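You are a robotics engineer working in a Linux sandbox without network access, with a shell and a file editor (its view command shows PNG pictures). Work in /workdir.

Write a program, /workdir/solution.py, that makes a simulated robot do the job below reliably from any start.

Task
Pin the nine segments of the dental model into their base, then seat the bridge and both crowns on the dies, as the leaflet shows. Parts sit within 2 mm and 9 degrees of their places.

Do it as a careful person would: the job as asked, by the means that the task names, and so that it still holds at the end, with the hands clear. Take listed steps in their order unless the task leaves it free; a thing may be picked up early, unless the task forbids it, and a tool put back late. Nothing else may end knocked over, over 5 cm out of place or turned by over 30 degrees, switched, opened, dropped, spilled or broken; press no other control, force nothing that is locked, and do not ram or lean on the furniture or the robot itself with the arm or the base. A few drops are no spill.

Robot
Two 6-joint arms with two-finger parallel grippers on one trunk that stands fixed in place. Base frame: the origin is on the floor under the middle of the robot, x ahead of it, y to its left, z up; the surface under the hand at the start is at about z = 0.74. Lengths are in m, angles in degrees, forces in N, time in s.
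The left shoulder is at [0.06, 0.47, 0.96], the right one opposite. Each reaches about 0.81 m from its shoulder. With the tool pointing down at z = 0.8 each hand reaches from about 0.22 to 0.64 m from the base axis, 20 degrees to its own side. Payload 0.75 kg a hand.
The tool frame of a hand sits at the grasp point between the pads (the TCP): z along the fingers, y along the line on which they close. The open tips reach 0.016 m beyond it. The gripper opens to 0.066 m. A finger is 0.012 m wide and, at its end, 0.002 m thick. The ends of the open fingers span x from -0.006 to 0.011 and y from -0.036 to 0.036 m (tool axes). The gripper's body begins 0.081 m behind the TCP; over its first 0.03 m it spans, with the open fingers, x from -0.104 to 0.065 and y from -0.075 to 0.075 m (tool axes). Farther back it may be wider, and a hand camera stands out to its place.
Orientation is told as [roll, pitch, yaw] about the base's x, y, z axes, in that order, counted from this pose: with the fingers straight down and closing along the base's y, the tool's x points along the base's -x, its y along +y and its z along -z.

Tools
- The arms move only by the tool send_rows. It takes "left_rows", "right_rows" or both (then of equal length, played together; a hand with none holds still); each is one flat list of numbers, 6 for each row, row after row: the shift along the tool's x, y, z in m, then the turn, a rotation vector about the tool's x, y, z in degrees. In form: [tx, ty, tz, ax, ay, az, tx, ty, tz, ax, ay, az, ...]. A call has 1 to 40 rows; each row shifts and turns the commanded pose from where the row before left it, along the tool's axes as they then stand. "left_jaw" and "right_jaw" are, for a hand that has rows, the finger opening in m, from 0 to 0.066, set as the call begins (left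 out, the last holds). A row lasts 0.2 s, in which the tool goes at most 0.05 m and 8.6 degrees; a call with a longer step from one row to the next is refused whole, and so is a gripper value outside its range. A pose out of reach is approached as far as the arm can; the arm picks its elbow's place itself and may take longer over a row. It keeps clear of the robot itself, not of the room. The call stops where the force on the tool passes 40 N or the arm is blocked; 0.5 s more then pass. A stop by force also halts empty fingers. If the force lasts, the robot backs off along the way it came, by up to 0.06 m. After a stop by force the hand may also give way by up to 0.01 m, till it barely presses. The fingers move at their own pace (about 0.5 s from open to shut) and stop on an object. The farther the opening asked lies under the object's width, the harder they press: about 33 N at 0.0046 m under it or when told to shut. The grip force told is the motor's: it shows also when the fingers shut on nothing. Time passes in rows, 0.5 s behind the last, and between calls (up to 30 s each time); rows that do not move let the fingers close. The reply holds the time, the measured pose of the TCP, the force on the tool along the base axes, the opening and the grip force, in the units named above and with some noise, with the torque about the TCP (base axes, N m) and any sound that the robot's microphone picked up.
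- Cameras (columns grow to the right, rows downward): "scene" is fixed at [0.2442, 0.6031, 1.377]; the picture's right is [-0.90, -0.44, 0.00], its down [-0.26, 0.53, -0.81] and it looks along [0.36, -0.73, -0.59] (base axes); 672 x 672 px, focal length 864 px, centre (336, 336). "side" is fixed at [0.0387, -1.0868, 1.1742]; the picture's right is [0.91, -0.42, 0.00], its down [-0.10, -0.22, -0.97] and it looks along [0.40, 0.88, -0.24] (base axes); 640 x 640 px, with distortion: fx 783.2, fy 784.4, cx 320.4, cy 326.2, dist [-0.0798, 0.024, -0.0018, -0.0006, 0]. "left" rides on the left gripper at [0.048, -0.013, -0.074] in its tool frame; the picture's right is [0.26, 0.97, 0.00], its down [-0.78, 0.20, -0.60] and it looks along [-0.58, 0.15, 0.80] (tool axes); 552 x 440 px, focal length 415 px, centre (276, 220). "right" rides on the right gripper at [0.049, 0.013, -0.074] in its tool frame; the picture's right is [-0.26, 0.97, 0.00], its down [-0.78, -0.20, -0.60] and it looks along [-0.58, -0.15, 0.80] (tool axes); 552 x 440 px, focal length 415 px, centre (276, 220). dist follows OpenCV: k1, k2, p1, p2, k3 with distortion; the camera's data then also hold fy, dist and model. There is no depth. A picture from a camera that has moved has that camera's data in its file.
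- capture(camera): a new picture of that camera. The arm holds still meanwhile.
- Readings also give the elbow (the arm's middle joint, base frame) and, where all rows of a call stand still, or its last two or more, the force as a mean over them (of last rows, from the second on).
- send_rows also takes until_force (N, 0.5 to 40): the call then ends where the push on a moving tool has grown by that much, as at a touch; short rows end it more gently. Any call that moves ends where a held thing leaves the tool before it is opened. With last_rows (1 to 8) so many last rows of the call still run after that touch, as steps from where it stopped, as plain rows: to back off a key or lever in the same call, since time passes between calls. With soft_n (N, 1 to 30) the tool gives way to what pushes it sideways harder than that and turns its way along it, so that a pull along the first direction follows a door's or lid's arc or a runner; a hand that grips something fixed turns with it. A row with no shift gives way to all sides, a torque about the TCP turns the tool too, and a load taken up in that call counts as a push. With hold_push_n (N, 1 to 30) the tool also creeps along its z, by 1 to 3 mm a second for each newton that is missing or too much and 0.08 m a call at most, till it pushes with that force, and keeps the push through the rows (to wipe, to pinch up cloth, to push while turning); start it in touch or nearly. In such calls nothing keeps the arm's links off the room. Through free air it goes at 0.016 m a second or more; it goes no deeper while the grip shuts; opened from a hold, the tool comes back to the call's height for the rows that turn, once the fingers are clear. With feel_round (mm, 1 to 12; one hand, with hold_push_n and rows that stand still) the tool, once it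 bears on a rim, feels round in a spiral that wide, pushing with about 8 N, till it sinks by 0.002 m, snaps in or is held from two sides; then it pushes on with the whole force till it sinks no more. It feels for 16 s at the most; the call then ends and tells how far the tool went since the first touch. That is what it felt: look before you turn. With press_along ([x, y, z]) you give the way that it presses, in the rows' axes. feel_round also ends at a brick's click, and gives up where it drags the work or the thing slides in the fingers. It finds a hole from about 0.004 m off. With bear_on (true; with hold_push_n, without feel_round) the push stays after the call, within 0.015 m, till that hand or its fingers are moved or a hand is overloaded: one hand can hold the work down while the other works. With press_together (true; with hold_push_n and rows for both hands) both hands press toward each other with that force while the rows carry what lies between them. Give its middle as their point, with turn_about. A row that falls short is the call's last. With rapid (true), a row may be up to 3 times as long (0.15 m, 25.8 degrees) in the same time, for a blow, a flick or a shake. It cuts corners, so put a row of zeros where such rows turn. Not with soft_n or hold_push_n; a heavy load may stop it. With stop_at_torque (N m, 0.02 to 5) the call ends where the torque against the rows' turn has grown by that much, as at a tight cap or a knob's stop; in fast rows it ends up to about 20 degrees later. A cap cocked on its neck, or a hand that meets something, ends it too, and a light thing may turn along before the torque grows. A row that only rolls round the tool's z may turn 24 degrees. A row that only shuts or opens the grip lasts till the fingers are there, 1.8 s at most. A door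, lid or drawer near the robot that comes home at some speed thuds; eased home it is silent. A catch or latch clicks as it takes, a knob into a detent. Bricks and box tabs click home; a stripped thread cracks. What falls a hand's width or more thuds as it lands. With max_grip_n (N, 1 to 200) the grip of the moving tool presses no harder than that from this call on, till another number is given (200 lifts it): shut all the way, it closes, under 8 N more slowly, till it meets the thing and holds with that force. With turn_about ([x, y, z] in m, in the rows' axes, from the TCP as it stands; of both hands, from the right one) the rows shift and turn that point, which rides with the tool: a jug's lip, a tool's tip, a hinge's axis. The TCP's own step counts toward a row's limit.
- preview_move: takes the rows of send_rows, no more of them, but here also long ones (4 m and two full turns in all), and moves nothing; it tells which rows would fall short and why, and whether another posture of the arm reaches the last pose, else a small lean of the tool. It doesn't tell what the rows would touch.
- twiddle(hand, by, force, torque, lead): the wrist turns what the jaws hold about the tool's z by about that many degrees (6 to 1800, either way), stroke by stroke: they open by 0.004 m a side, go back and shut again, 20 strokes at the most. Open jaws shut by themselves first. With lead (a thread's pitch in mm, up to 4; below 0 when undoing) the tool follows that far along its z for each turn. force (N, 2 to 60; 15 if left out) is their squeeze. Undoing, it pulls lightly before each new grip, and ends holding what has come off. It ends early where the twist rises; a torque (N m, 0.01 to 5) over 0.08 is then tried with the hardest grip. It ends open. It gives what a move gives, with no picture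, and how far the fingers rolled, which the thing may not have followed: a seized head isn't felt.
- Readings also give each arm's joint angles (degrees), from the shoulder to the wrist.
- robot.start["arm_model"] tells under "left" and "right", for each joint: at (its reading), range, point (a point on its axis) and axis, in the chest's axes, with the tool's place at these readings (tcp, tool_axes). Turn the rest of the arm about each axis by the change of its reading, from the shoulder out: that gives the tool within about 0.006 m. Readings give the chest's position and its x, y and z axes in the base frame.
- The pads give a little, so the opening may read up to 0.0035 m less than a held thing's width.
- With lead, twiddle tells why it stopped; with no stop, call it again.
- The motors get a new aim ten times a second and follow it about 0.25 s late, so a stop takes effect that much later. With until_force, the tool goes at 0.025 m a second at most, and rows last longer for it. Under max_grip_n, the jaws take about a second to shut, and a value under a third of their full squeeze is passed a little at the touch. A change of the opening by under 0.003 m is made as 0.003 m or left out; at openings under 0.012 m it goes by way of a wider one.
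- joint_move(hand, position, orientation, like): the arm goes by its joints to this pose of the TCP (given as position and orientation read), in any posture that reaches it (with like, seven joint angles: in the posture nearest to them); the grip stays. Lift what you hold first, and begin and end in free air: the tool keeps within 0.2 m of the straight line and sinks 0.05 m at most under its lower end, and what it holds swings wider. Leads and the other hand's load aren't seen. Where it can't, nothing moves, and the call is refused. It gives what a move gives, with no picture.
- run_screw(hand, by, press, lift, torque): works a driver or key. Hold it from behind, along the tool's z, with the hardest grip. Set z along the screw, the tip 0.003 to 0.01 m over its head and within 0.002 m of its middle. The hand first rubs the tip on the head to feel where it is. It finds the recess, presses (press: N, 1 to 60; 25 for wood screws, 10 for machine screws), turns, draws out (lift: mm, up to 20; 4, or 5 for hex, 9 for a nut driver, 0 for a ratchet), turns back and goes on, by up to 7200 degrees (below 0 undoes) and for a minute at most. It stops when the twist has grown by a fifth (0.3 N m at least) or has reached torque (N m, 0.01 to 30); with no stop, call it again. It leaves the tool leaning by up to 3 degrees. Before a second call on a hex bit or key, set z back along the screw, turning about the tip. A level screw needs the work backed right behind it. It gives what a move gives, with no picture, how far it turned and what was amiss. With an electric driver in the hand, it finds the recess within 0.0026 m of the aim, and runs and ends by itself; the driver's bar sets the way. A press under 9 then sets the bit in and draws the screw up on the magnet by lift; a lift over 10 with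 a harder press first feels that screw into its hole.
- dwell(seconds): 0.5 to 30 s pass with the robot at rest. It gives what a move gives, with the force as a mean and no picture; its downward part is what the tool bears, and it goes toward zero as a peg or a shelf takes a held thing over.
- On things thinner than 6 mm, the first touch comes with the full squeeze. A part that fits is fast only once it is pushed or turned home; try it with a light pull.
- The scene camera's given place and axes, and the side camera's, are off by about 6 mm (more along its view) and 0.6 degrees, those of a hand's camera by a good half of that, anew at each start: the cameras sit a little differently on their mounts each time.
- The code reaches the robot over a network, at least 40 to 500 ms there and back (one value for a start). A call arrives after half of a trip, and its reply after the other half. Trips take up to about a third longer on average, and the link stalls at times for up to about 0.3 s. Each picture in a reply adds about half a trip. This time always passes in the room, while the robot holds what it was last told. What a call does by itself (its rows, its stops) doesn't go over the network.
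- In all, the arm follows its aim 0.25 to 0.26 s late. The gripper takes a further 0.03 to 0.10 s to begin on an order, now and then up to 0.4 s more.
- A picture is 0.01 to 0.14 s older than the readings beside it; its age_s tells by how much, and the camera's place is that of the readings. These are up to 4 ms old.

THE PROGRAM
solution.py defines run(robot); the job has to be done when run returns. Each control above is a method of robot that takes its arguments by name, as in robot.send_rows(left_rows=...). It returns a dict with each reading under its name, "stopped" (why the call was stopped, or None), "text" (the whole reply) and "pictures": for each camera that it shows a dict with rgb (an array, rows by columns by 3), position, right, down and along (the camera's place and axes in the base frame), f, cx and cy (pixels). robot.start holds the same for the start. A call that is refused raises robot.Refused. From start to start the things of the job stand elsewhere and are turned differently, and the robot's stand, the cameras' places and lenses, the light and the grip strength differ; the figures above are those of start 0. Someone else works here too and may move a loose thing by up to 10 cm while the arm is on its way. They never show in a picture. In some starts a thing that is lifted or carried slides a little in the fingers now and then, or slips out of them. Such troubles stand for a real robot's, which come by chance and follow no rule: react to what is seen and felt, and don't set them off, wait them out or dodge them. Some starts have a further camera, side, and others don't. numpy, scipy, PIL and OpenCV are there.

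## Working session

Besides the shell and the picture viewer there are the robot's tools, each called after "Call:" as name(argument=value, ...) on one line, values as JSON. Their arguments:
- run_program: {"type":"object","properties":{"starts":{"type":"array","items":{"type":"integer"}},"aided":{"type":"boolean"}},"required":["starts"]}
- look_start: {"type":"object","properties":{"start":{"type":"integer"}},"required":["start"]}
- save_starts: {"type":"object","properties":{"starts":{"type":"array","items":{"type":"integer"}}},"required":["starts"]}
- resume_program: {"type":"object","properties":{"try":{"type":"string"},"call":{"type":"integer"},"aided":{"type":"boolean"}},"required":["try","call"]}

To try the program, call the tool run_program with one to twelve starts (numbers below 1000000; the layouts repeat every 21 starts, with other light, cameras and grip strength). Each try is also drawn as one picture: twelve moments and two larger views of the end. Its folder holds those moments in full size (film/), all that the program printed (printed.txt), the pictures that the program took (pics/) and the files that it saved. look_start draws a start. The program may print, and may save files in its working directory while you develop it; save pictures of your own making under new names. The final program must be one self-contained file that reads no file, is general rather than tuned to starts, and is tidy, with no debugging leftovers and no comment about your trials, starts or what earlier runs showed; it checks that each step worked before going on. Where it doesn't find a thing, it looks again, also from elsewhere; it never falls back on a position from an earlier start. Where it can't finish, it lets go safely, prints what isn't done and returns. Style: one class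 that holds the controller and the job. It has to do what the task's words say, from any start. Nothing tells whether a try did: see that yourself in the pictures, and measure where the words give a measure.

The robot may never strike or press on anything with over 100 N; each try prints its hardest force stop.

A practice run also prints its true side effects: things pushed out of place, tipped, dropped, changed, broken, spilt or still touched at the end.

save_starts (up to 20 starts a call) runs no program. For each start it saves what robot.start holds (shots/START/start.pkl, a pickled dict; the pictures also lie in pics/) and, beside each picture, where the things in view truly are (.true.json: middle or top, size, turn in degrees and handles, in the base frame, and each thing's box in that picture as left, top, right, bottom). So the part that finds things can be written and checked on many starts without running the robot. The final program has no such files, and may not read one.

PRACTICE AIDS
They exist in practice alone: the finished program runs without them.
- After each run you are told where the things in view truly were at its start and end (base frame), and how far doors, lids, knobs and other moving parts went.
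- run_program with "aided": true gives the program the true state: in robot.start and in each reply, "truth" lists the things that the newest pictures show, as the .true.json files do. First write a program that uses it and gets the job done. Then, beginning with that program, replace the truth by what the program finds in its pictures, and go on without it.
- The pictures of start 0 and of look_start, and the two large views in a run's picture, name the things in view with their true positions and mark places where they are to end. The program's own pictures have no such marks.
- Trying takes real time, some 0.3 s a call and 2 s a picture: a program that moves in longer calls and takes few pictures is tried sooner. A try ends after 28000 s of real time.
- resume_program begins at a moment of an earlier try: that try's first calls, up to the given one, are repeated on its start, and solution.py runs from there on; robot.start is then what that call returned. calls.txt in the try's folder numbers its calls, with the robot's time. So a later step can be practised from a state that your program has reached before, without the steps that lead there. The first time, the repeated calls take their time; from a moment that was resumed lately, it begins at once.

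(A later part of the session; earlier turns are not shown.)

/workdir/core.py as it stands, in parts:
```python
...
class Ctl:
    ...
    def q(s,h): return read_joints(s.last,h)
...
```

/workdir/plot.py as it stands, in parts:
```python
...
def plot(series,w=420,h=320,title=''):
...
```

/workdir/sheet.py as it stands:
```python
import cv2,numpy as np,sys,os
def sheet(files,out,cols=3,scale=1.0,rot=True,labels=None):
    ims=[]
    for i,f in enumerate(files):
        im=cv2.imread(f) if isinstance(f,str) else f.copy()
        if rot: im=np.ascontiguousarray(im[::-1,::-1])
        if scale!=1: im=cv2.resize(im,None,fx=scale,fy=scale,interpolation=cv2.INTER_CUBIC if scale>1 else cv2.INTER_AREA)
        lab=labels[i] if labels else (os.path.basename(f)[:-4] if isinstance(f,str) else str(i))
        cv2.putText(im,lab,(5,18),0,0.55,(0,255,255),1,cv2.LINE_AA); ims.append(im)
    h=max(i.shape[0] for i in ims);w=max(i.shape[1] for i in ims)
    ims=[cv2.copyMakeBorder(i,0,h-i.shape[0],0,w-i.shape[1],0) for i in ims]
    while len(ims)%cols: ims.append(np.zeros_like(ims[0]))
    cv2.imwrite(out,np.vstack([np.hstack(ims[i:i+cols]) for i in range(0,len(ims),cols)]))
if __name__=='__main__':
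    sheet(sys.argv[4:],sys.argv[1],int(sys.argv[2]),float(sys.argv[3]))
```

View /workdir/start0/pics/000_scene.png

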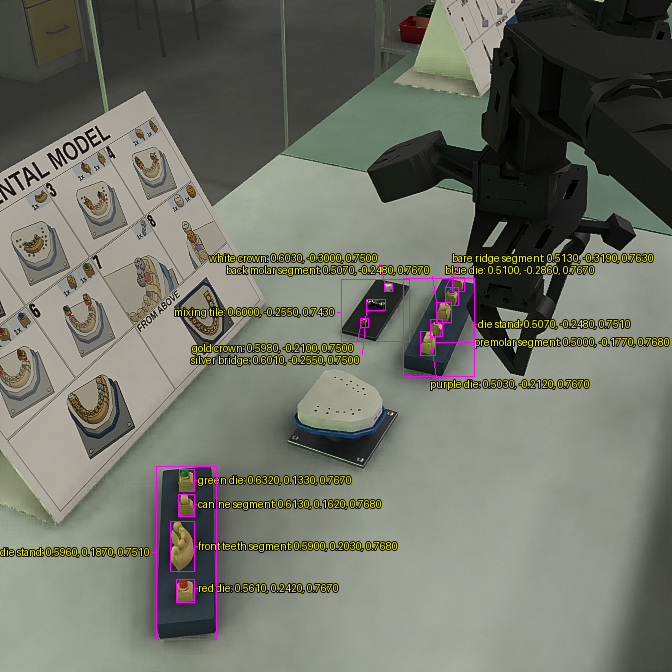

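View /workdir/tmp/leaf.png

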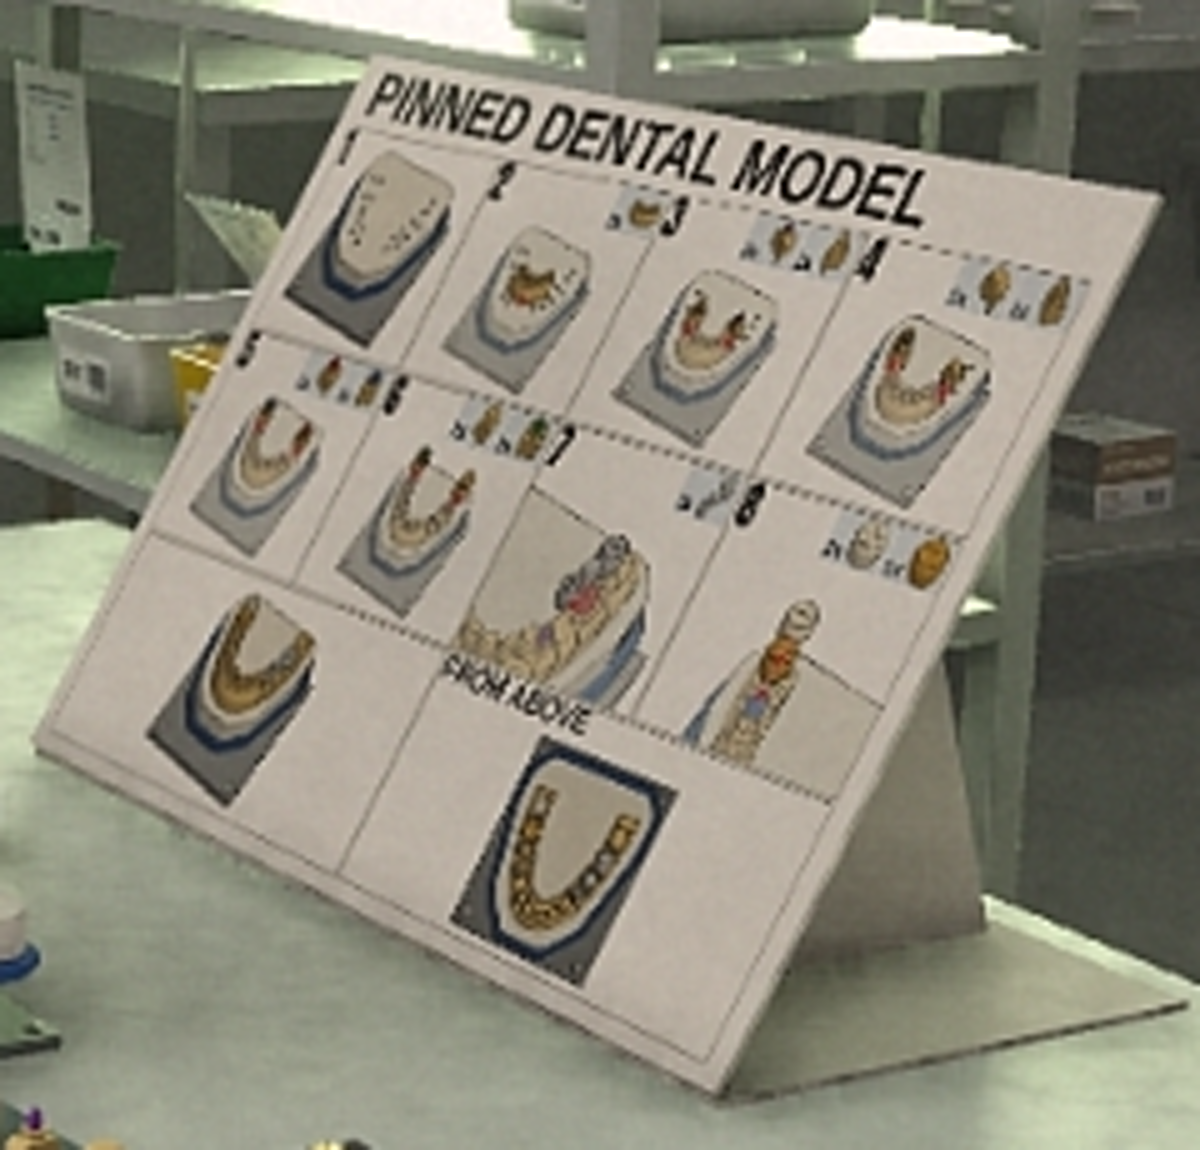

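```bash
cd /workdir && ls runs/011_start0 runs/011_start0/pics runs/009_start5/pics | head -100; cat runs/011_start0/printed.txt; cat fitparts.py; cat crop.py; cat an3.py vis0.py
```

```text
runs/009_start5/pics:
000_left.json
000_left.png
000_right.json
000_right.png
000_scene.json
000_scene.png
000_side.json
000_side.png
008_right.json
008_right.png
012_right.json
012_right.png
015_right.json
015_right.png
021_right.json
021_right.png
025_right.json
025_right.png
028_right.json
028_right.png
034_right.json
034_right.png
038_right.json
038_right.png
041_right.json
041_right.png
047_right.json
047_right.png
051_right.json
051_right.png
054_right.json
054_right.png
060_right.json
060_right.png
064_right.json
064_right.png
067_right.json
067_right.png
073_right.json
073_right.png
077_right.json
077_right.png
080_right.json
080_right.png
086_right.json
086_right.png
090_right.json
090_right.png
093_right.json
093_right.png
099_right.json
099_right.png
103_right.json
103_right.png
106_right.json
106_right.png
112_right.json
112_right.png
115_right.json
115_right.png
119_right.json
119_right.png
125_right.json
125_right.png
128_right.json
128_right.png
138_right.json
138_right.png
144_right.json
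144_right.png
149_right.json
149_right.png
155_right.json
155_right.png
161_right.json
161_right.png
168_left.json
168_left.png
171_left.json
171_left.png
174_left.json
174_left.png
180_left.json
180_left.png
183_left.json
183_left.png
186_left.json
186_left.png
192_left.json
192_left.png
195_left.json
195_left.png
198_left.json
198_left.png
204_left.json
204_left.png
207_left.json
207_left.png
210_left.json
calib left [ 48.51 -13.   -74.51 -36.67  -0.06  75.25] [ 50.01 -15.76 -71.18 -36.81   0.16  75.17] 0.9972222222222222 0.10421688109636307
calib right [ 47.99  13.68 -73.68 -36.59  -0.05 104.95] [ 50.22  12.5  -74.7  -36.54  -0.12 105.18] 0.9478260869565217 0.11838192492723465
   go err [-2.57 -1.82 -5.5 ] [-0.09  0.44  0.37 -0.19 -0.07  0.16] F [1.1, 0.7, 2.1] w 22.1 0.0
a [ 514.05 -241.87  777.82   -0.32    6.67  -87.56] 0.93 0.16
   go err [-1.88 -4.23 -1.97] [-0.4  -0.18  0.76 -0.18 -0.2  -0.06] F [-0.9, 1.3, 1.9] w 22.1 0.0
   go err [-2.69  4.07 -0.05] [ 0.55  0.05 -0.07 -0.11  0.28 -0.14] F [-6.6, -1.8, 0.9] w 22.1 0.1
   go err [0.06 2.31 2.09] [ 0.28 -0.15 -0.19 -0.04  0.12 -0.03] F [4.3, 1.0, -2.2] w 22.1 0.1
   go err [-0.36  1.54 -1.52] [ 0.13  0.26 -0.09  0.19 -0.03 -0.12] F [-3.9, 1.1, 1.7] w 22.1 0.0
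b [ 517.41 -244.82  778.52    0.01    6.65  -87.94] 0.92 0.17
   go err [ 0.56  0.52 -0.5 ] [ 0.08  0.24 -0.4  -0.13  0.19 -0.12] F [-5.6, -1.1, 3.0] w 22.1 0.1
   go err [1.65 0.57 0.61] [ 0.08  0.15 -0.5  -0.12  0.12  0.38] F [5.9, 0.9, -3.0] w 22.1 0.1
   go err [1.74 0.26 1.74] [-0.02 -0.28  0.12  0.17 -0.39  0.23] F [6.9, 0.4, -2.4] w 22.1 0.0
   go err [-0.34  0.32  0.24] [ 0.08  0.08 -0.22 -0.16  0.28 -0.04] F [-6.0, 0.0, 1.3] w 22.1 0.0
c [ 518.03 -245.56  778.55   -0.14    6.49  -87.84] 0.88 0.15
grip err [-1.14  0.49  0.78 -0.   -0.   -0.  ]
   go err [-0.78 -0.48 -0.31] [-0.03 -0.1   0.26 -0.03 -0.09 -0.24] F [-6.3, -1.5, 1.4] w 22.1 0.0
   go err [-0.53 -0.52 -0.73] [-0.08  0.13 -0.02  0.03  0.15  0.06] F [-6.2, -1.3, 1.6] w 22.1 0.1
d [ 517.78 -245.63  778.93   -0.15    6.59  -87.91] 0.87 0.16
grip err [ 0.87  0.4   0.62 -0.   -0.    0.  ]
t: 25.0
left_position: [0.2972, 0.202, 0.892]
left_orientation: [1.0, 0.9, 0.1]
left_wrist_force: [0.6, -0.9, -0.8]
left_mean force: [0.93, -1.48, -0.74]
left_moment: [-0.01, 0.0, 0.05]
left_grip_width: 0.0299
left_grasp_force: 0.0
left_joint angles: [48.5, 9.0, 0.0, 112.2, 0.1, 60.2, 48.5]
left_elbow: [0.13, 0.391, 1.2471]
right_position: [0.5218, -0.2909, 0.8079]
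right_orientation: [-3.1, -39.3, 118.8]
right_wrist_force: [-6.5, -1.4, 2.1]
right_mean force: [-4.66, -0.93, 1.43]
right_moment: [0.01, -0.06, -0.03]
right_grip_width: 0.0051
right_grasp_force: 14.2
right_joint angles: [7.0, 47.5, 0.0, 74.0, 38.8, 75.7, -126.5]
right_elbow: [0.319, -0.4379, 1.1191]
right joints allow a turn about the tool's z of: [300.0, -40.0]
chest position: [0.0001, 0.0, 0.96]
chest axes: [[1.0, 0.0, 0.0], [0.0, 1.0, 0.0], [0.0, 0.0, 1.0]]
e [ 516.96 -245.02  781.6    -0.23    8.7   -87.46] 0.85 0.19
f slip [ 0.15 -0.03 -0.32] [ 0.31 -4.67  0.86] 0.9230769230769231 0.12356487661600113
   go err [0.43 0.05 0.6 ] [-0.01  0.05 -0.21 -0.    0.19 -0.02] F [2.5, 0.5, -2.5] w 5.1000000000000005 14.3
g2 slip [ 0.06 -0.25 -0.47] [-0.25 -4.53  0.45] 0.9230769230769231 0.1168428473174572
   go err [ 1.   -0.02  1.5 ] [-0.02 -0.15 -0.08  0.   -0.03 -0.15] F [8.0, 0.5, -2.3] w 5.1000000000000005 14.0
g4 slip [ 0.19 -0.22 -0.35] [-0.37 -4.47  0.34] 0.9010989010989011 0.08710327744483948
   go err [-1.23 -0.61 -0.39] [-0.08 -0.1   0.36  0.1  -0.04  0.14] F [2.3, 0.1, -4.2] w 5.1000000000000005 14.2
g8 slip [-0.07  0.87 -0.39] [ 3.11 -3.83 -2.57] 0.8695652173913043 0.1831226646900177
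   go err [ 0.16 -0.97 -0.05] [-0.08 -0.02  0.01 -0.11  0.01 -0.16] F [1.0, -1.2, -2.8] w 5.3 14.2
g14 slip [-0.06  0.97 -0.38] [ 3.25 -3.97 -2.67] 0.8085106382978723 0.16820239275693893
   go err [-0.38 -0.23 -0.44] [-0.05  0.05  0.05  0.07  0.05 -0.08] F [0.3, 0.0, -3.5] w 5.3 14.2
g25 slip [ 0.07  0.8  -0.08] [ 1.31 -2.   -0.48] 0.5869565217391305 0.11418252438306808
from vis0 import *
from edge import *
import sys
np.set_printoptions(precision=2,suppress=True,linewidth=200)
NS=int(sys.argv[1]) if len(sys.argv)>1 else 10; PH=float(sys.argv[2]) if len(sys.argv)>2 else 0.5
P={}
def par(n,v,sd=3): P[n]=[v,sd]
for n,v in dict(w0=7,w1=7,h1=9.5,w2=4.5,h2=14,ch0=14,ch1=15.5,cr0=0.8,sh=20.5,st=0.7,sr=0.75).items(): par(n,v,1 if v>1 else .3)
for i,(z,r) in enumerate([(0,.7),(.3,.97),(.6,1),(.88,.85),(1,.55)]): par(f'tz{i}',z,0.001 if i in(0,4) else .1); par(f'tr{i}',r,0.001 if i==2 else .2)
POS={'premolar':-71.5,'purple':-36.2,'molar':-0.5,'blue':37.6,'bare':71.3,'red':-64.3,'front':-15.5,'canine':30.7,'green':64.8}
LEN={'premolar':15.5,'purple':7,'molar':16,'blue':10.5,'bare':7,'red':10.5,'canine':7,'green':13}
for k,x in POS.items():
    par(k+'.x',x); par(k+'.y',0,0.001 if k!='front' else 3)
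    if k!='front':
        par(k+'.len',LEN[k]); par(k+'.a0',0.06,.3); par(k+'.a1',-0.06,.3)
        if k in('premolar','molar'): par(k+'.bow',0,1)
for i,a in enumerate(np.linspace(-0.85,0.85,7)):
    par(f'front.sx{i}',20*np.sin(a),0.001 if i==3 else (0.3 if 0<i<6 else 3)); par(f'front.sy{i}',20*(1-np.cos(a))-3,0.001 if i==3 else 2); par(f'front.sa{i}',-a,.2 if i in(0,6) else 0.05)
P['front.y'][0]=0
TEETH={'premolar':[(-3.7,0,3.5,4.3,8.5,0),(3.7,0,3.5,4.3,8.5,0)],'molar':[(-2.5,0,5,5.3,8,0)],'canine':[(0,0,3.7,3.8,9.5,0)],
 'front':[(20*np.sin(a),20*(1-np.cos(a))-3,w,3.2,9,-a) for a,w in((-.72,3.2),(-.36,4.1),(.05,4.1),(.4,3.2),(.72,3.7))]}
for k,L in TEETH.items():
    for i,t in enumerate(L):
        for n,v in zip('xyabhr',t): par(f'{k}.t{i}{n}',v,0.1 if n=='r' else 2)
DIES={'purple':(0,1.9,2.4,3.2,3.9),'blue':(0,3.5,3.5,4.7,4.7),'red':(0,3.5,3.5,4.7,4.7),'green':(1,3.5,3.5,4.7,4.7)}
for k,t in DIES.items():
    for n,v in zip(('dx','da','db','ca','cb'),t): par(f'{k}.{n}',v,2)
    par(k+'.dy',0,0.5); par(k+'.dr',0,0.05)
def ring(x,y,a,b,z,r,n=12,ph=0.5):
    t=(np.arange(n)+ph)*2*np.pi/n; u,v=a*np.cos(t),b*np.sin(t); return np.c_[x+u*np.cos(r)+v*np.sin(r),y-u*np.sin(r)+v*np.cos(r),np.full(n,z)]
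def build(p,k):
    prof=np.array([(-p['w0'],0),(p['w0'],0),(-p['w1'],p['h1']),(p['w1'],p['h1']),(-p['w2'],p['h2']),(p['w2'],p['h2'])])
    if k=='front': S=[(p[f'front.sx{i}'],p[f'front.sy{i}'],p[f'front.sa{i}']) for i in range(7)]
    else:
        S=[(-p[k+'.len']/2,0,p[k+'.a0']),(p[k+'.len']/2,0,p[k+'.a1'])]
        if k+'.bow' in p: S.insert(1,(0,-p[k+'.bow'],(S[0][2]+S[1][2])/2))
    sec=[np.c_[x+prof[:,0]*np.sin(a),y+prof[:,0]*np.cos(a),prof[:,1]] for x,y,a in S]
    V=[np.vstack(s) for s in zip(sec,sec[1:])]; C=['tan']*len(V)
    for i in range(len(TEETH.get(k,[]))):
        x,y,a,b,h,r=[p[f'{k}.t{i}{n}'] for n in 'xyabhr']
        V.append(np.vstack([ring(x,y,a*p[f'tr{j}'],b*p[f'tr{j}'],p['h2']+h*p[f'tz{j}'],r,NS,PH) for j in range(5)])); C.append('tan')
    if k in DIES:
        x,y,a,b,ca,cb,r=[p[f'{k}.{n}'] for n in('dx','dy','da','db','ca','cb','dr')]
        V.append(np.vstack([ring(x,y,ca*p['cr0'],cb*p['cr0'],p['ch0'],r),ring(x,y,ca,cb,p['ch1'],r)])); C.append('tan')
        V.append(np.vstack([ring(x,y,a,b,p['ch1'],r,16),ring(x,y,a-p['sr'],b-p['sr'],p['sh'],r,16)])); C.append(k)
    return [v+[p[k+'.x'],p[k+'.y'],0] for v in V],C
names=list(P); x0=np.array([P[n][0] for n in names],float); sd=np.array([P[n][1] for n in names])
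GROUP={'right':['premolar','purple','molar','blue','bare'],'left':['red','front','canine','green']}
STAND={'right':([0.39,-0.207,0.762],-81),'left':([0.406,0.166,0.762],-53)}
def centres(p,h):
    M=np.zeros((440,552),np.uint8)
def initcam(c,p):
    R,t=campose(c); o,yaw=STAND[c['hand']]; Z=Rot.from_euler('z',yaw,degrees=True).as_matrix(); R=Z.T@R; t=Z.T@(t-o)*1e3
    im=c['rgb'].astype(np.float32); m=(((im@np.array(FEAT['tan'],np.float32))>35)*2.-0.7).astype(np.float32); m[im.max(2)<45]=0
    best=None
    for roll in np.radians([-4,-2,0,2,4]):
      for sc in (0.92,1,1.08):
        R2=R@rod([0,0,1],roll); M=np.zeros((440,552),np.float32); t2=t+R[:,2]*(1-sc)*110
        for k in GROUP[c['hand']]:
            for v in build(p,k)[0]:
                if ((v-t2)@R2)[:,2].min()>20: cv2.fillConvexPoly(M,cv2.convexHull(pr(c,R2,t2,v).astype(np.int32)),1)
        r=cv2.matchTemplate(cv2.copyMakeBorder(m,70,70,70,70,0,value=0),M,cv2.TM_CCORR); _,v,_,(u,w)=cv2.minMaxLoc(r)
        if best is None or v>best[0]: best=(v,R2@rod([0,1,0],-(u-70)/415)@rod([1,0,0],(w-70)/415),t2)
    return best[1:]
if __name__=='__main__':
    C=[c for c in caps('runs/009_start5') if 0.76<c['tag'][0][2]<0.78]
    x=x0.copy()
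    try:
        pp,cams=pickle.load(open('tmp/parts.pkl','rb')); x=np.array([pp.get(n,v) for n,v in zip(names,x0)]); RN=[3,2,2,2,1.5,1.5,1.5]
    except FileNotFoundError:
        cams=[initcam(c,dict(zip(names,x))) for c in C]; RN=[14,12,10,8,7,6,5,4,4,3,3,2,2,2]
    for c in C:
        c['img']=c['rgb'].astype(np.float32); g=cv2.GaussianBlur(c['img'].max(2),(0,0),1.5)
    BB={'premolar':-71.3,'bare':71.2,'red':-64.4,'green':64.4}
    for it,rng in enumerate(RN):
        p=dict(zip(names,x)); M={k:build(p,k) for k in POS}; V={k:np.vstack(M[k][0]) for k in POS}; dV={k:np.zeros(V[k].shape+(len(x),)) for k in POS}
        for j,n in enumerate(names):
            q=dict(p); q[n]+=1e-4
            for k in ([n.split('.')[0]] if '.' in n else POS): dV[k][...,j]=(np.vstack(build(q,k)[0])-V[k])/1e-4
        N=len(x)+6*len(C); A=np.zeros((N,N)); b=np.zeros(N); tot=[]; draw=[]
        for ci,c in enumerate(C):
            R,t=cams[ci]; ks=[k for k in GROUP[c['hand']] if ((V[k]-t)@R)[:,2].min()>25]
            VV=np.vstack([V[k] for k in ks]); D=np.concatenate([dV[k] for k in ks]); cl=sum([M[k][1] for k in ks],[])
            i0,i1,tt,n,pc=outline([pr(c,R,t,v) for k in ks for v in M[k][0]],cl)
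            X=VV[i0]*(1-tt[:,None])+VV[i1]*tt[:,None]; uv=pr(c,R,t,X); W=np.array([FEAT[cl[i]] for i in pc],np.float32)
            o,g,outc=search(c['img'],uv,n,W,rng)
            ok=(g>14)&(uv>4).all(1)&(uv<[547,435]).all(1)&((outc[:,2]-outc[:,0]>6)|(outc.max(1)>60))
            w=ok/(1+(o/(0.25*rng+0.1))**2)**2; Xc=(X-t)@R
            Jc=c['f']/Xc[:,2:]*np.c_[n,-(n*Xc[:,:2]).sum(1)/Xc[:,2]]
            Jx=Jc@R.T; Js=np.einsum('ni,nij->nj',Jx,D[i0]*(1-tt[:,None,None])+D[i1]*tt[:,None,None])
            J=np.c_[Js*(it>=3 or len(RN)<10),-Jx,np.cross(Jc,Xc)]; idx=np.r_[np.arange(len(x)),len(x)+6*ci+np.arange(6)]
            A[np.ix_(idx,idx)]+=J.T@(J*w[:,None]); b[idx]+=J.T@(w*o); tot.append(o[ok]); draw.append((uv,ok))
        A[np.arange(len(x)),np.arange(len(x))]+=1/sd**2; b[:len(x)]+=(x0-x)/sd**2
        for k,v in BB.items():
            i,j=V[k][:,0].argmin(),V[k][:,0].argmax(); J=(dV[k][i,0]+dV[k][j,0])/2; A[:len(x),:len(x)]+=np.outer(J,J)*1e3; b[:len(x)]+=J*1e3*(v-(V[k][i,0]+V[k][j,0])/2)
        A[np.arange(len(x),N),np.arange(len(x),N)]+=np.tile([.01,.01,.01,100,100,100],len(C))
        d=np.linalg.solve(A,b); x+=d[:len(x)]
        cams=[(R@Rot.from_rotvec(e[3:]).as_matrix(),t+e[:3]) for (R,t),e in zip(cams,d[len(x):].reshape(-1,6))]
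        print(it,rng,'med',np.median(np.abs(np.concatenate(tot))).round(3),'worst',np.sort([np.median(np.abs(o)) for o in tot if len(o)])[-3:])
    p=dict(zip(names,x)); pickle.dump((p,cams),open('tmp/parts.pkl','wb'))
    last=''
    for n in names:
        k=n.split('.')[0] if '.' in n else ''
        if k!=last: print('\n'+k,np.ptp(V[k],axis=0),(V[k].max(0)+V[k].min(0))/2,end=' ')
        last=k; print('%s=%.2f'%(n.split('.')[-1],p[n]),end=' ')
    from sheet import sheet
    ims=[]
    for ci in (2,4,8,18,31,45):
        im=cv2.resize(C[ci]['rgb'][...,::-1],None,fx=2,fy=2,interpolation=cv2.INTER_CUBIC)
        for (u,v),k in zip(*draw[ci]): cv2.circle(im,(int((u*2+.5)*8),int((v*2+.5)*8)),6,(0,255,0) if k else (0,0,255),-1,cv2.LINE_AA,3)
        ims.append(im[80:780,200:900])
    sheet(ims,'tmp/a.png',3,0.9)
import sys,cv2
from sheet import sheet
import os
out,cols,sc,x0,y0,x1,y1=sys.argv[1:8]; F=sys.argv[8:]; ims=[]
for f in F:
    im=cv2.imread(f)[::-1,::-1]; k=im.shape[1]/552; ims.append(cv2.resize(im[int(int(y0)*k):int(int(y1)*k),int(int(x0)*k):int(int(x1)*k)],None,fx=float(sc)/k,fy=float(sc)/k,interpolation=cv2.INTER_CUBIC if float(sc)>=k else cv2.INTER_AREA))
sheet(ims,out,int(cols),1,rot=False,labels=[os.path.basename(f)[:-4] for f in F])
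from core import *
from vis0 import blobs
from plot import plot
from sheet import sheet
out,cam=pickle.load(open('runs/014_start0/out.pkl','rb')); h='right'
H=pickle.load(open('tmp/holes.pkl','rb'))[0]; H=(H-H.mean(0))/1.011; H=np.c_[H,np.zeros(18)]
def pnp(p,T,B=None):
    if B is None: B=blobs(p.rgb)[:,:2]
    for r in (12,6,3,2,2):
        uv=p.px(put(T,H)); D=np.linalg.norm(uv[:,None]-B,axis=2); j=D.argmin(1); ok=D.min(1)<r
        _,rv,tv=cv2.solvePnP(H[ok],B[j[ok]],np.array([[p.f,0,p.c[0]],[0,p.f,p.c[1]],[0,0,1]]),None,rotv(T[:3,:3]),T[:3,3].copy(),True); T=pose(rotm(rv),tv.ravel())
    return T,ok.sum(),np.sqrt((D.min(1)[ok]**2).mean())
def first(p,T):
    rs=np.random.RandomState(0); best=(0,)
    B=blobs(p.rgb)[:,:2]; B=B[B[:,1]<240]
    for i in range(400):
        T1=T@step(rs.randn(6)*[5,5,5,.08,.08,.06]); d=np.median(B,0)-np.median(p.px(put(T1,H)),0)+rs.randn(2)*8; T1=pose(rotm([-d[1]/p.f,d[0]/p.f,0]))@T1
        try: T1,n,e=pnp(p,T1,B)
        except cv2.error: continue
        if n-e>best[0]: best=(n-e,T1)
        if n>=17: break
    return best[1]
T=None; ims=[]; prev=None
for k,L in out.items():
    V=[];Rd=[];G=[];N=[]
    for r,p in L:
        p=Pic(p); Tr=fk(h,read_joints(r,h)); C=Tr@cam[h]
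        if T is None: T=first(p,inv(C)@shift(535,-20,785)); T,_,_=pnp(p,T); W=C@T; K=inv(Tr)@p.given
        else: T=inv(C)@prev@T
        T,n,e=pnp(p,T); prev=C; Tv=W@inv(T)@inv(cam[h]); V.append(show(Tv@shift(3,0,30)@pose(DOWN))); Rd.append(show(Tr@shift(3,0,30)@pose(DOWN))); G.append(show(p.given@inv(K)@shift(3,0,30)@pose(DOWN))); N.append((n,round(e,2)))
    V,Rd,G=map(np.array,(V,Rd,G)); print(k,N[0],N[-1],'\n dV',np.diff(V,axis=0).mean(0),np.diff(V,axis=0).std(0),'\n dR',np.diff(Rd,axis=0).mean(0),np.diff(Rd,axis=0).std(0),'\n d(V-R)',np.diff(V-Rd,axis=0).std(0),'d(G-R)',np.diff(G-Rd,axis=0).std(0))
    t=np.arange(len(V))
    for j in (0,1,2,4): ims.append(plot([(t,X[:,j]-V[0,j]) for X in (V,Rd,G)],w=400,h=260,title=f'{k} {j} blue=vision red=read green=given'))
sheet(ims,'tmp/a.png',4,1,rot=False,labels=['']*40)
import numpy as np,cv2,pickle
from kin import *
def caps(run):
    log=pickle.load(open(run+'/log.pkl','rb')); out=[]
    for l in log:
        if l[0]=='cap':
            p=dict(list(l[4]['pictures'].values())[0]); p['hand']=l[1]; p['state']=l[3]; p['tag']=l[4].get('tag'); out.append(p)
    return out
def campose(p):
    u,_,v=np.linalg.svd(np.array([p['right'],p['down'],p['along']]).T); return u@v,np.array(p['position'])
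def pr(p,R,t,P):
    c=(P-t)@R; return c[...,:2]/c[...,2:]*p['f']+[p['cx']-0.5,p['cy']-0.5]
def blobs(rgb):
    g=cv2.GaussianBlur(rgb.astype(np.float32).mean(2),(0,0),0.7)
    bg=cv2.morphologyEx(g,cv2.MORPH_CLOSE,cv2.getStructuringElement(cv2.MORPH_ELLIPSE,(21,21)))
    d=1-g/(bg+1); n,lab,st,c=cv2.connectedComponentsWithStats(((d>0.2)&(bg>100)).astype(np.uint8)); out=[]
    for i in range(1,n):
        x,y,w,h,a=st[i]
        if 5<a<300 and a>0.55*w*h and x>3 and y>3 and x+w<548 and y+h<436:
            s=(slice(y-2,y+h+2),slice(x-2,x+w+2)); W=np.clip(d[s]/d[s].max()-0.2,0,0.6); Y,X=np.mgrid[s]
            out.append([(X*W).sum()/W.sum(),(Y*W).sum()/W.sum(),(d[s]>d[s].max()/2).sum()])
    return np.array(out)
```

```bash
cd /workdir && ls runs/011_start0/pics/*right.png && python crop.py tmp/a.png 3 1 0 0 552 440 $(ls runs/011_start0/pics/*right.png | tail -9)
```

```text
runs/011_start0/pics/000_right.png
runs/011_start0/pics/007_right.png
runs/011_start0/pics/010_right.png
runs/011_start0/pics/015_right.png
runs/011_start0/pics/021_right.png
runs/011_start0/pics/025_right.png
runs/011_start0/pics/027_right.png
runs/011_start0/pics/028_right.png
runs/011_start0/pics/031_right.png
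runs/011_start0/pics/033_right.png
runs/011_start0/pics/035_right.png
runs/011_start0/pics/037_right.png
runs/011_start0/pics/040_right.png
```

View /workdir/tmp/a.png

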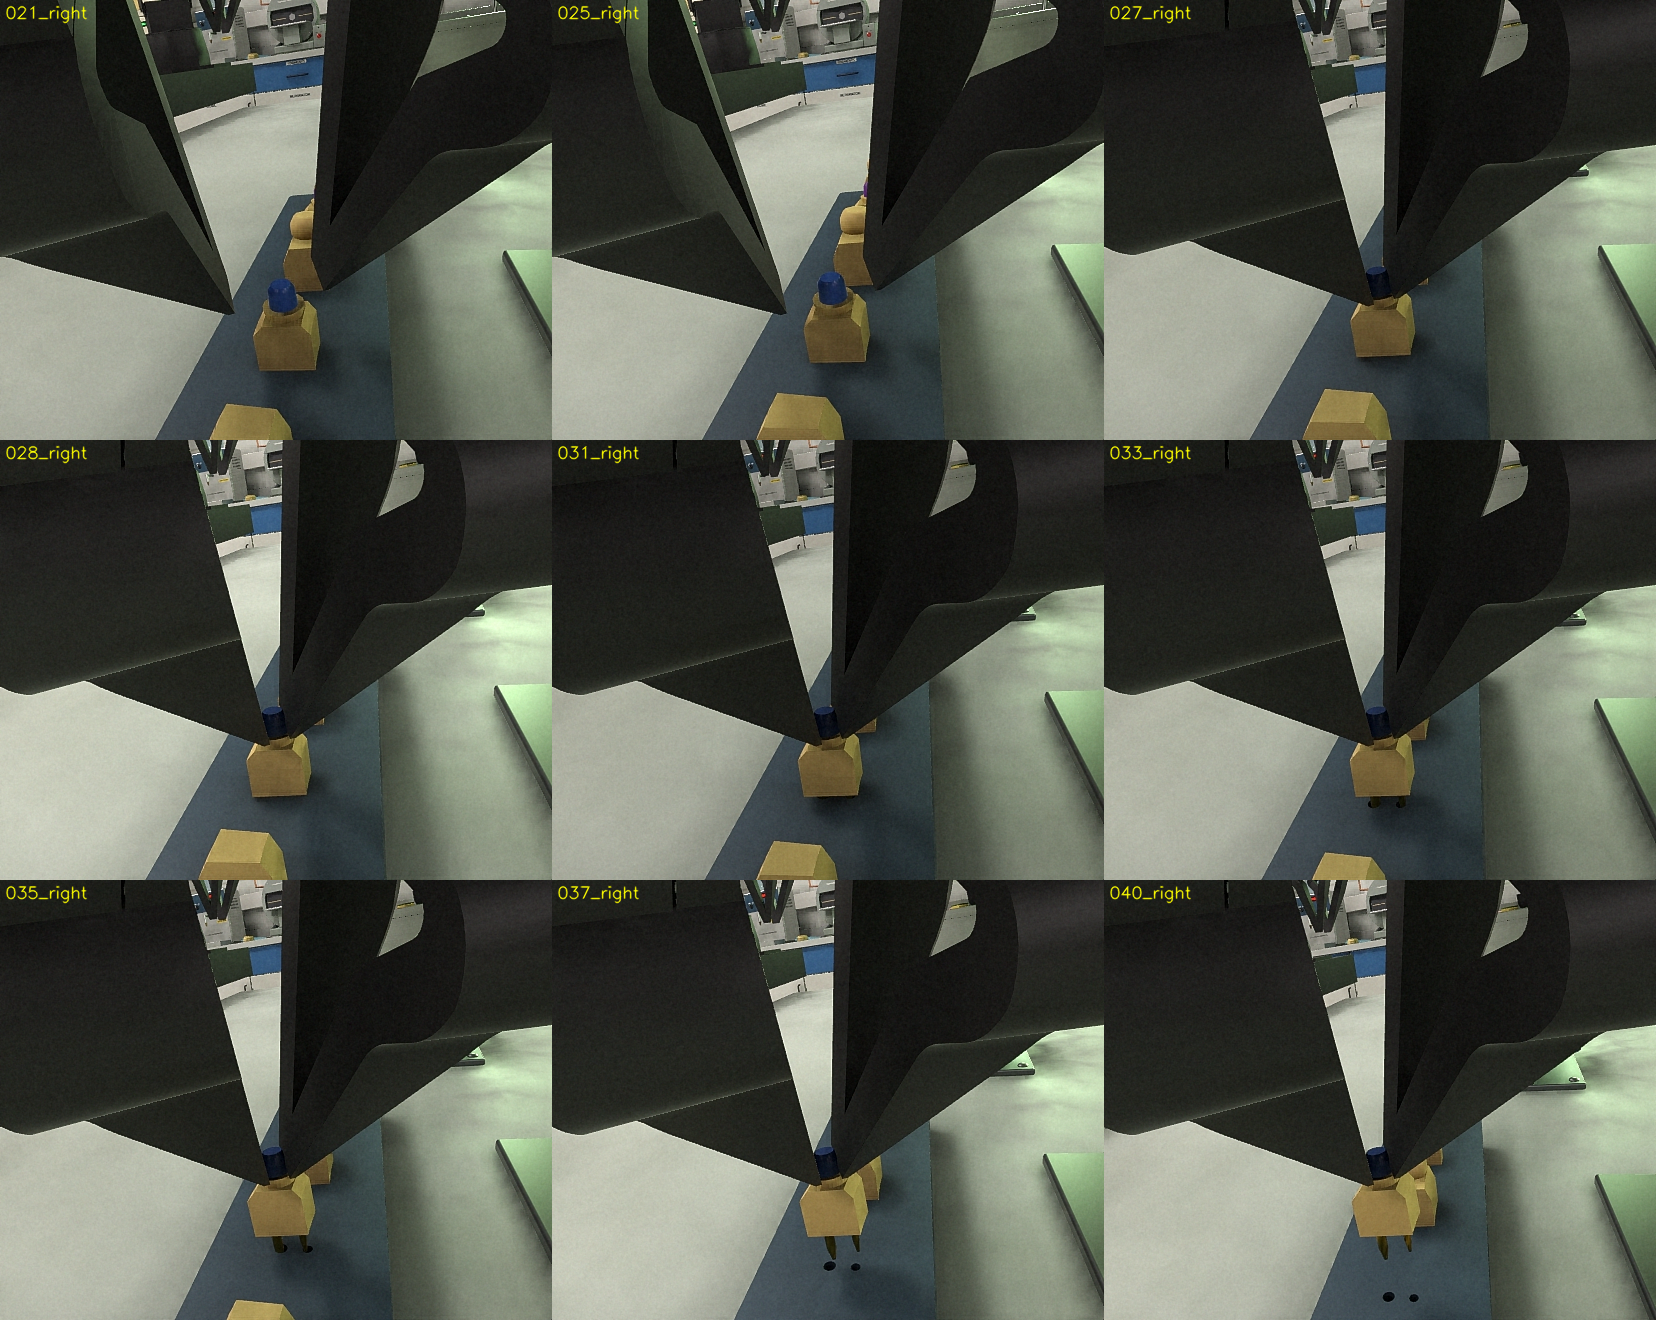

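```bash
cd /workdir && python - <<'E'
import cv2,numpy as np
ims=[]
for n in ('033','035','037','040'):
    im=cv2.imread(f'runs/011_start0/pics/{n}_right.png')[::-1,::-1][255:430,235:335].astype(np.float32)
    im=np.clip((im/255)**0.55*255,0,255).astype(np.uint8)
    ims.append(cv2.resize(im,None,fx=4.5,fy=4.5,interpolation=cv2.INTER_CUBIC))
cv2.imwrite('tmp/a.png',np.hstack(ims))
E
```

```text
(no output)
```

View /workdir/tmp/a.png

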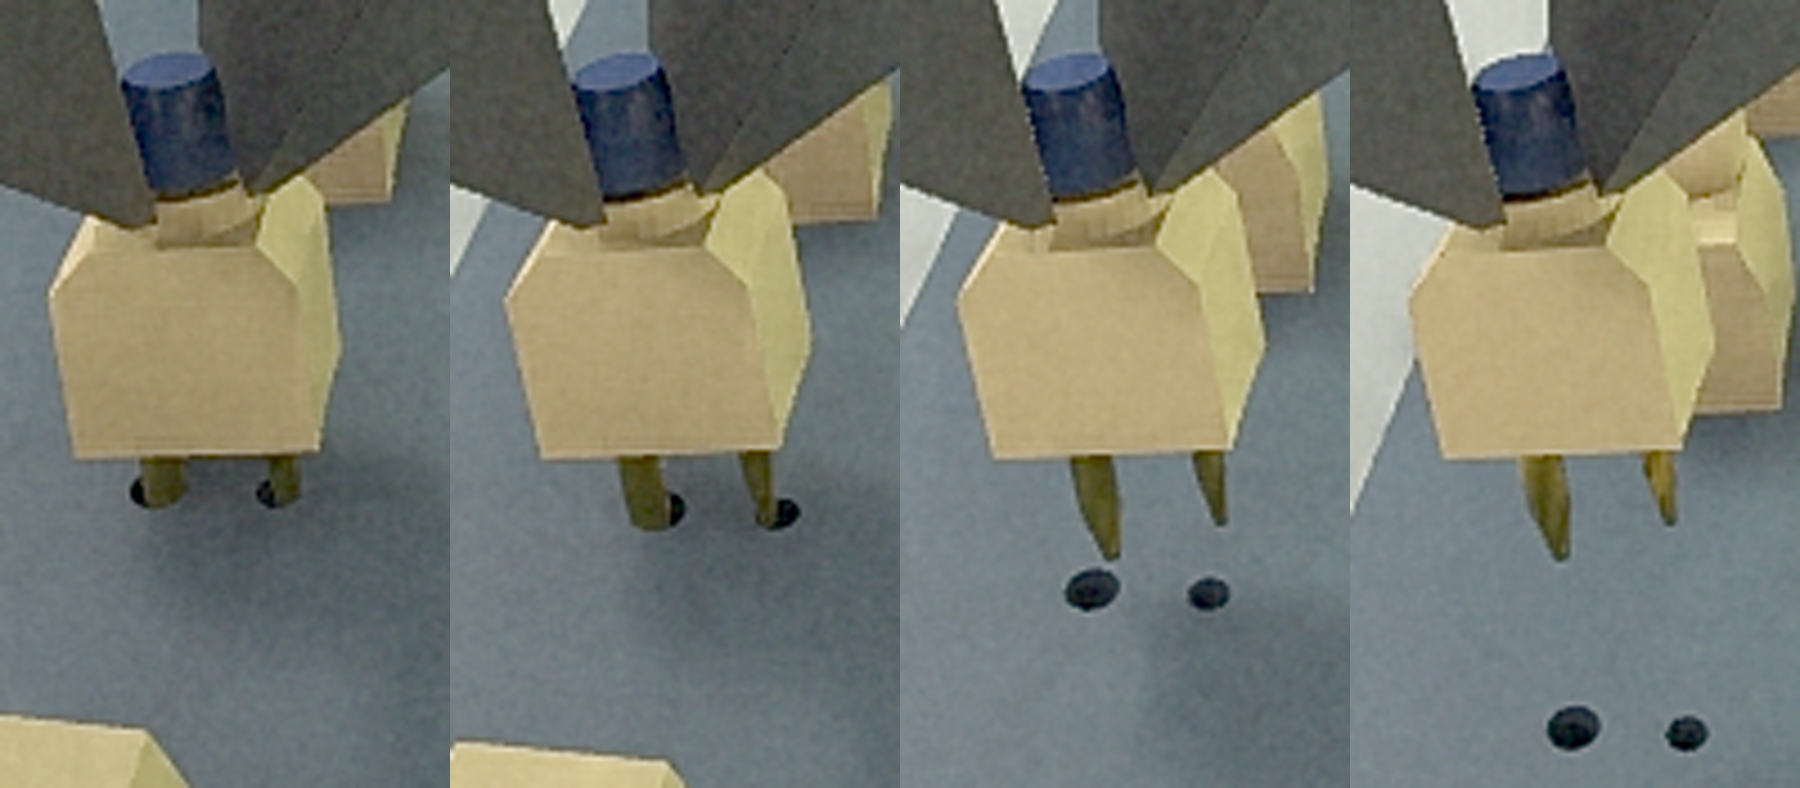

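```bash
cd /workdir && cat runs/016_start0/solution.py; cat an5.py; cat plot.py; ls runs/016_start0 runs/015_start0; cat runs/015_start0/solution.py
```

```text
import sys; sys.path.insert(0,'/workdir')
from core import *
def run(robot):
    c=Ctl(robot); out={}; h='right'
    c.jm('left',pose(aim(0,0),[300,250,950]))
    c.jm(h,pose(aim(45,33),[500,-50,900]))
    for j in range(5):
      for sg in (1,-1):
        L=out[f'{j} {sg}']=[]; d=np.radians(np.eye(6)[j])*sg
        c.send(h,[c.qc[h]+d*(2.2 if j==1 else 1.0)],pace=3)
        for i in range(16):
            c.send(h,[c.qc[h]+d*0.025]); L.append((c.last['t'],ik(h,c.cmd[h]),c.q(h),c.T(h)))
    pickle.dump(out,open('out.pkl','wb'))
from core import *
from plot import plot
from sheet import sheet
import glob
out=pickle.load(open(sorted(glob.glob('runs/*/out.pkl'))[-1],'rb')); ims=[]; U=2*np.pi/4096
for k,L in out.items():
    j=int(k[0]); qc=np.array([l[1][j] for l in L])/U; J=fk('right',L[0][2],True)[1][:3,j]; d=np.array([(l[3]-L[0][3])[:3,3]@J/(J@J) for l in L])/U
    ims.append(plot([(qc-np.floor(qc.min()),d)],w=400,h=260,title=k+' counts'))
sheet(ims,'tmp/a.png',4,1,rot=False,labels=['']*40)
import numpy as np,cv2
def plot(series,w=420,h=320,title=''):
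    im=np.full((h,w,3),255,np.uint8); X=np.concatenate([s[0] for s in series]);Y=np.concatenate([s[1] for s in series])
    x0,x1,y0,y1=X.min(),X.max()+1e-9,Y.min(),Y.max()+1e-9
    f=lambda x,y:(int(40+(x-x0)/(x1-x0)*(w-50)),int(h-20-(y-y0)/(y1-y0)*(h-45)))
    for v in np.linspace(y0,y1,5): cv2.line(im,f(x0,v),f(x1,v),(225,225,225)); cv2.putText(im,'%.3g'%v,(0,f(x0,v)[1]),0,0.35,(0,0,0))
    for v in np.linspace(x0,x1,5): cv2.line(im,f(v,y0),f(v,y1),(225,225,225)); cv2.putText(im,'%.3g'%v,(f(v,y0)[0]-15,h-5),0,0.35,(0,0,0))
    C=[(200,0,0),(0,0,220),(0,150,0),(0,140,255),(180,0,180),(120,120,0),(0,0,0)]
    for k,s in enumerate(series):
        P=[f(a,b) for a,b in zip(s[0],s[1])]
        for i,p in enumerate(P):
            cv2.circle(im,p,2,C[k%7],-1)
            if i: cv2.line(im,P[i-1],p,C[k%7],1,cv2.LINE_AA)
    cv2.putText(im,title,(45,15),0,0.5,(0,0,0)); return im
runs/015_start0:
calls.txt
film
film.png
out.pkl
pics
printed.txt
solution.py

runs/016_start0:
calls.txt
film
film.png
out.pkl
pics
printed.txt
solution.py
import sys; sys.path.insert(0,'/workdir')
from core import *
def run(robot):
    c=Ctl(robot); out={}; rs=np.random.RandomState(1)
    c.jm('left',pose(aim(0,0),[300,250,950]))
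    for h,T0,name in (('right',pose(aim(45,33),[520,-30,870]),'base'),('right',pose(aim(110,33),[420,-200,860]),'stand'),('left',pose(aim(-45,33),[520,0,870]),'lbase')):
        c.jm(h,T0); q0=c.qc[h].copy(); L=out[name]=[]
        def rec(): L.append((c.last['t'],c.qc[h].copy(),c.q(h),c.last[h+'_wrist_force']))
        rec()
        for sg in (1,-1):
            c.send(h,[q0+sg*np.radians([1.5,1.5,-1.5,1.5,1.5,1.5])]); rec()
            for t in (.5,1,2,3,4,6,8,12,20): c.last=robot.dwell(seconds=t); rec()
        for i in range(14):
            c.send(h,[c.qc[h]+np.radians([.4,1,.4,.25,.25,.25])*rs.uniform(-1.6,1.6,6)]); rec()
            c.last=robot.dwell(seconds=4); rec()
    pickle.dump(out,open('out.pkl','wb'))
```

```bash
cd /workdir && cat > an6.py <<'E'
from core import *
from plot import plot
from sheet import sheet
out=pickle.load(open('runs/016_start0/out.pkl','rb')); ims=[]
for k,L in out.items():
    j=int(k[0]); qc=np.degrees([l[1] for l in L]); q=np.degrees([l[2] for l in L]); t=np.abs(qc[:,j]-qc[0,j])
    ims.append(plot([(t,q[:,i]-q[0,i]) for i in range(6)],w=400,h=300,title=k+' b r g o p t'))
sheet(ims,'tmp/a.png',4,1,rot=False,labels=['']*40)
E
python an6.py
```

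```text
(no output)
```

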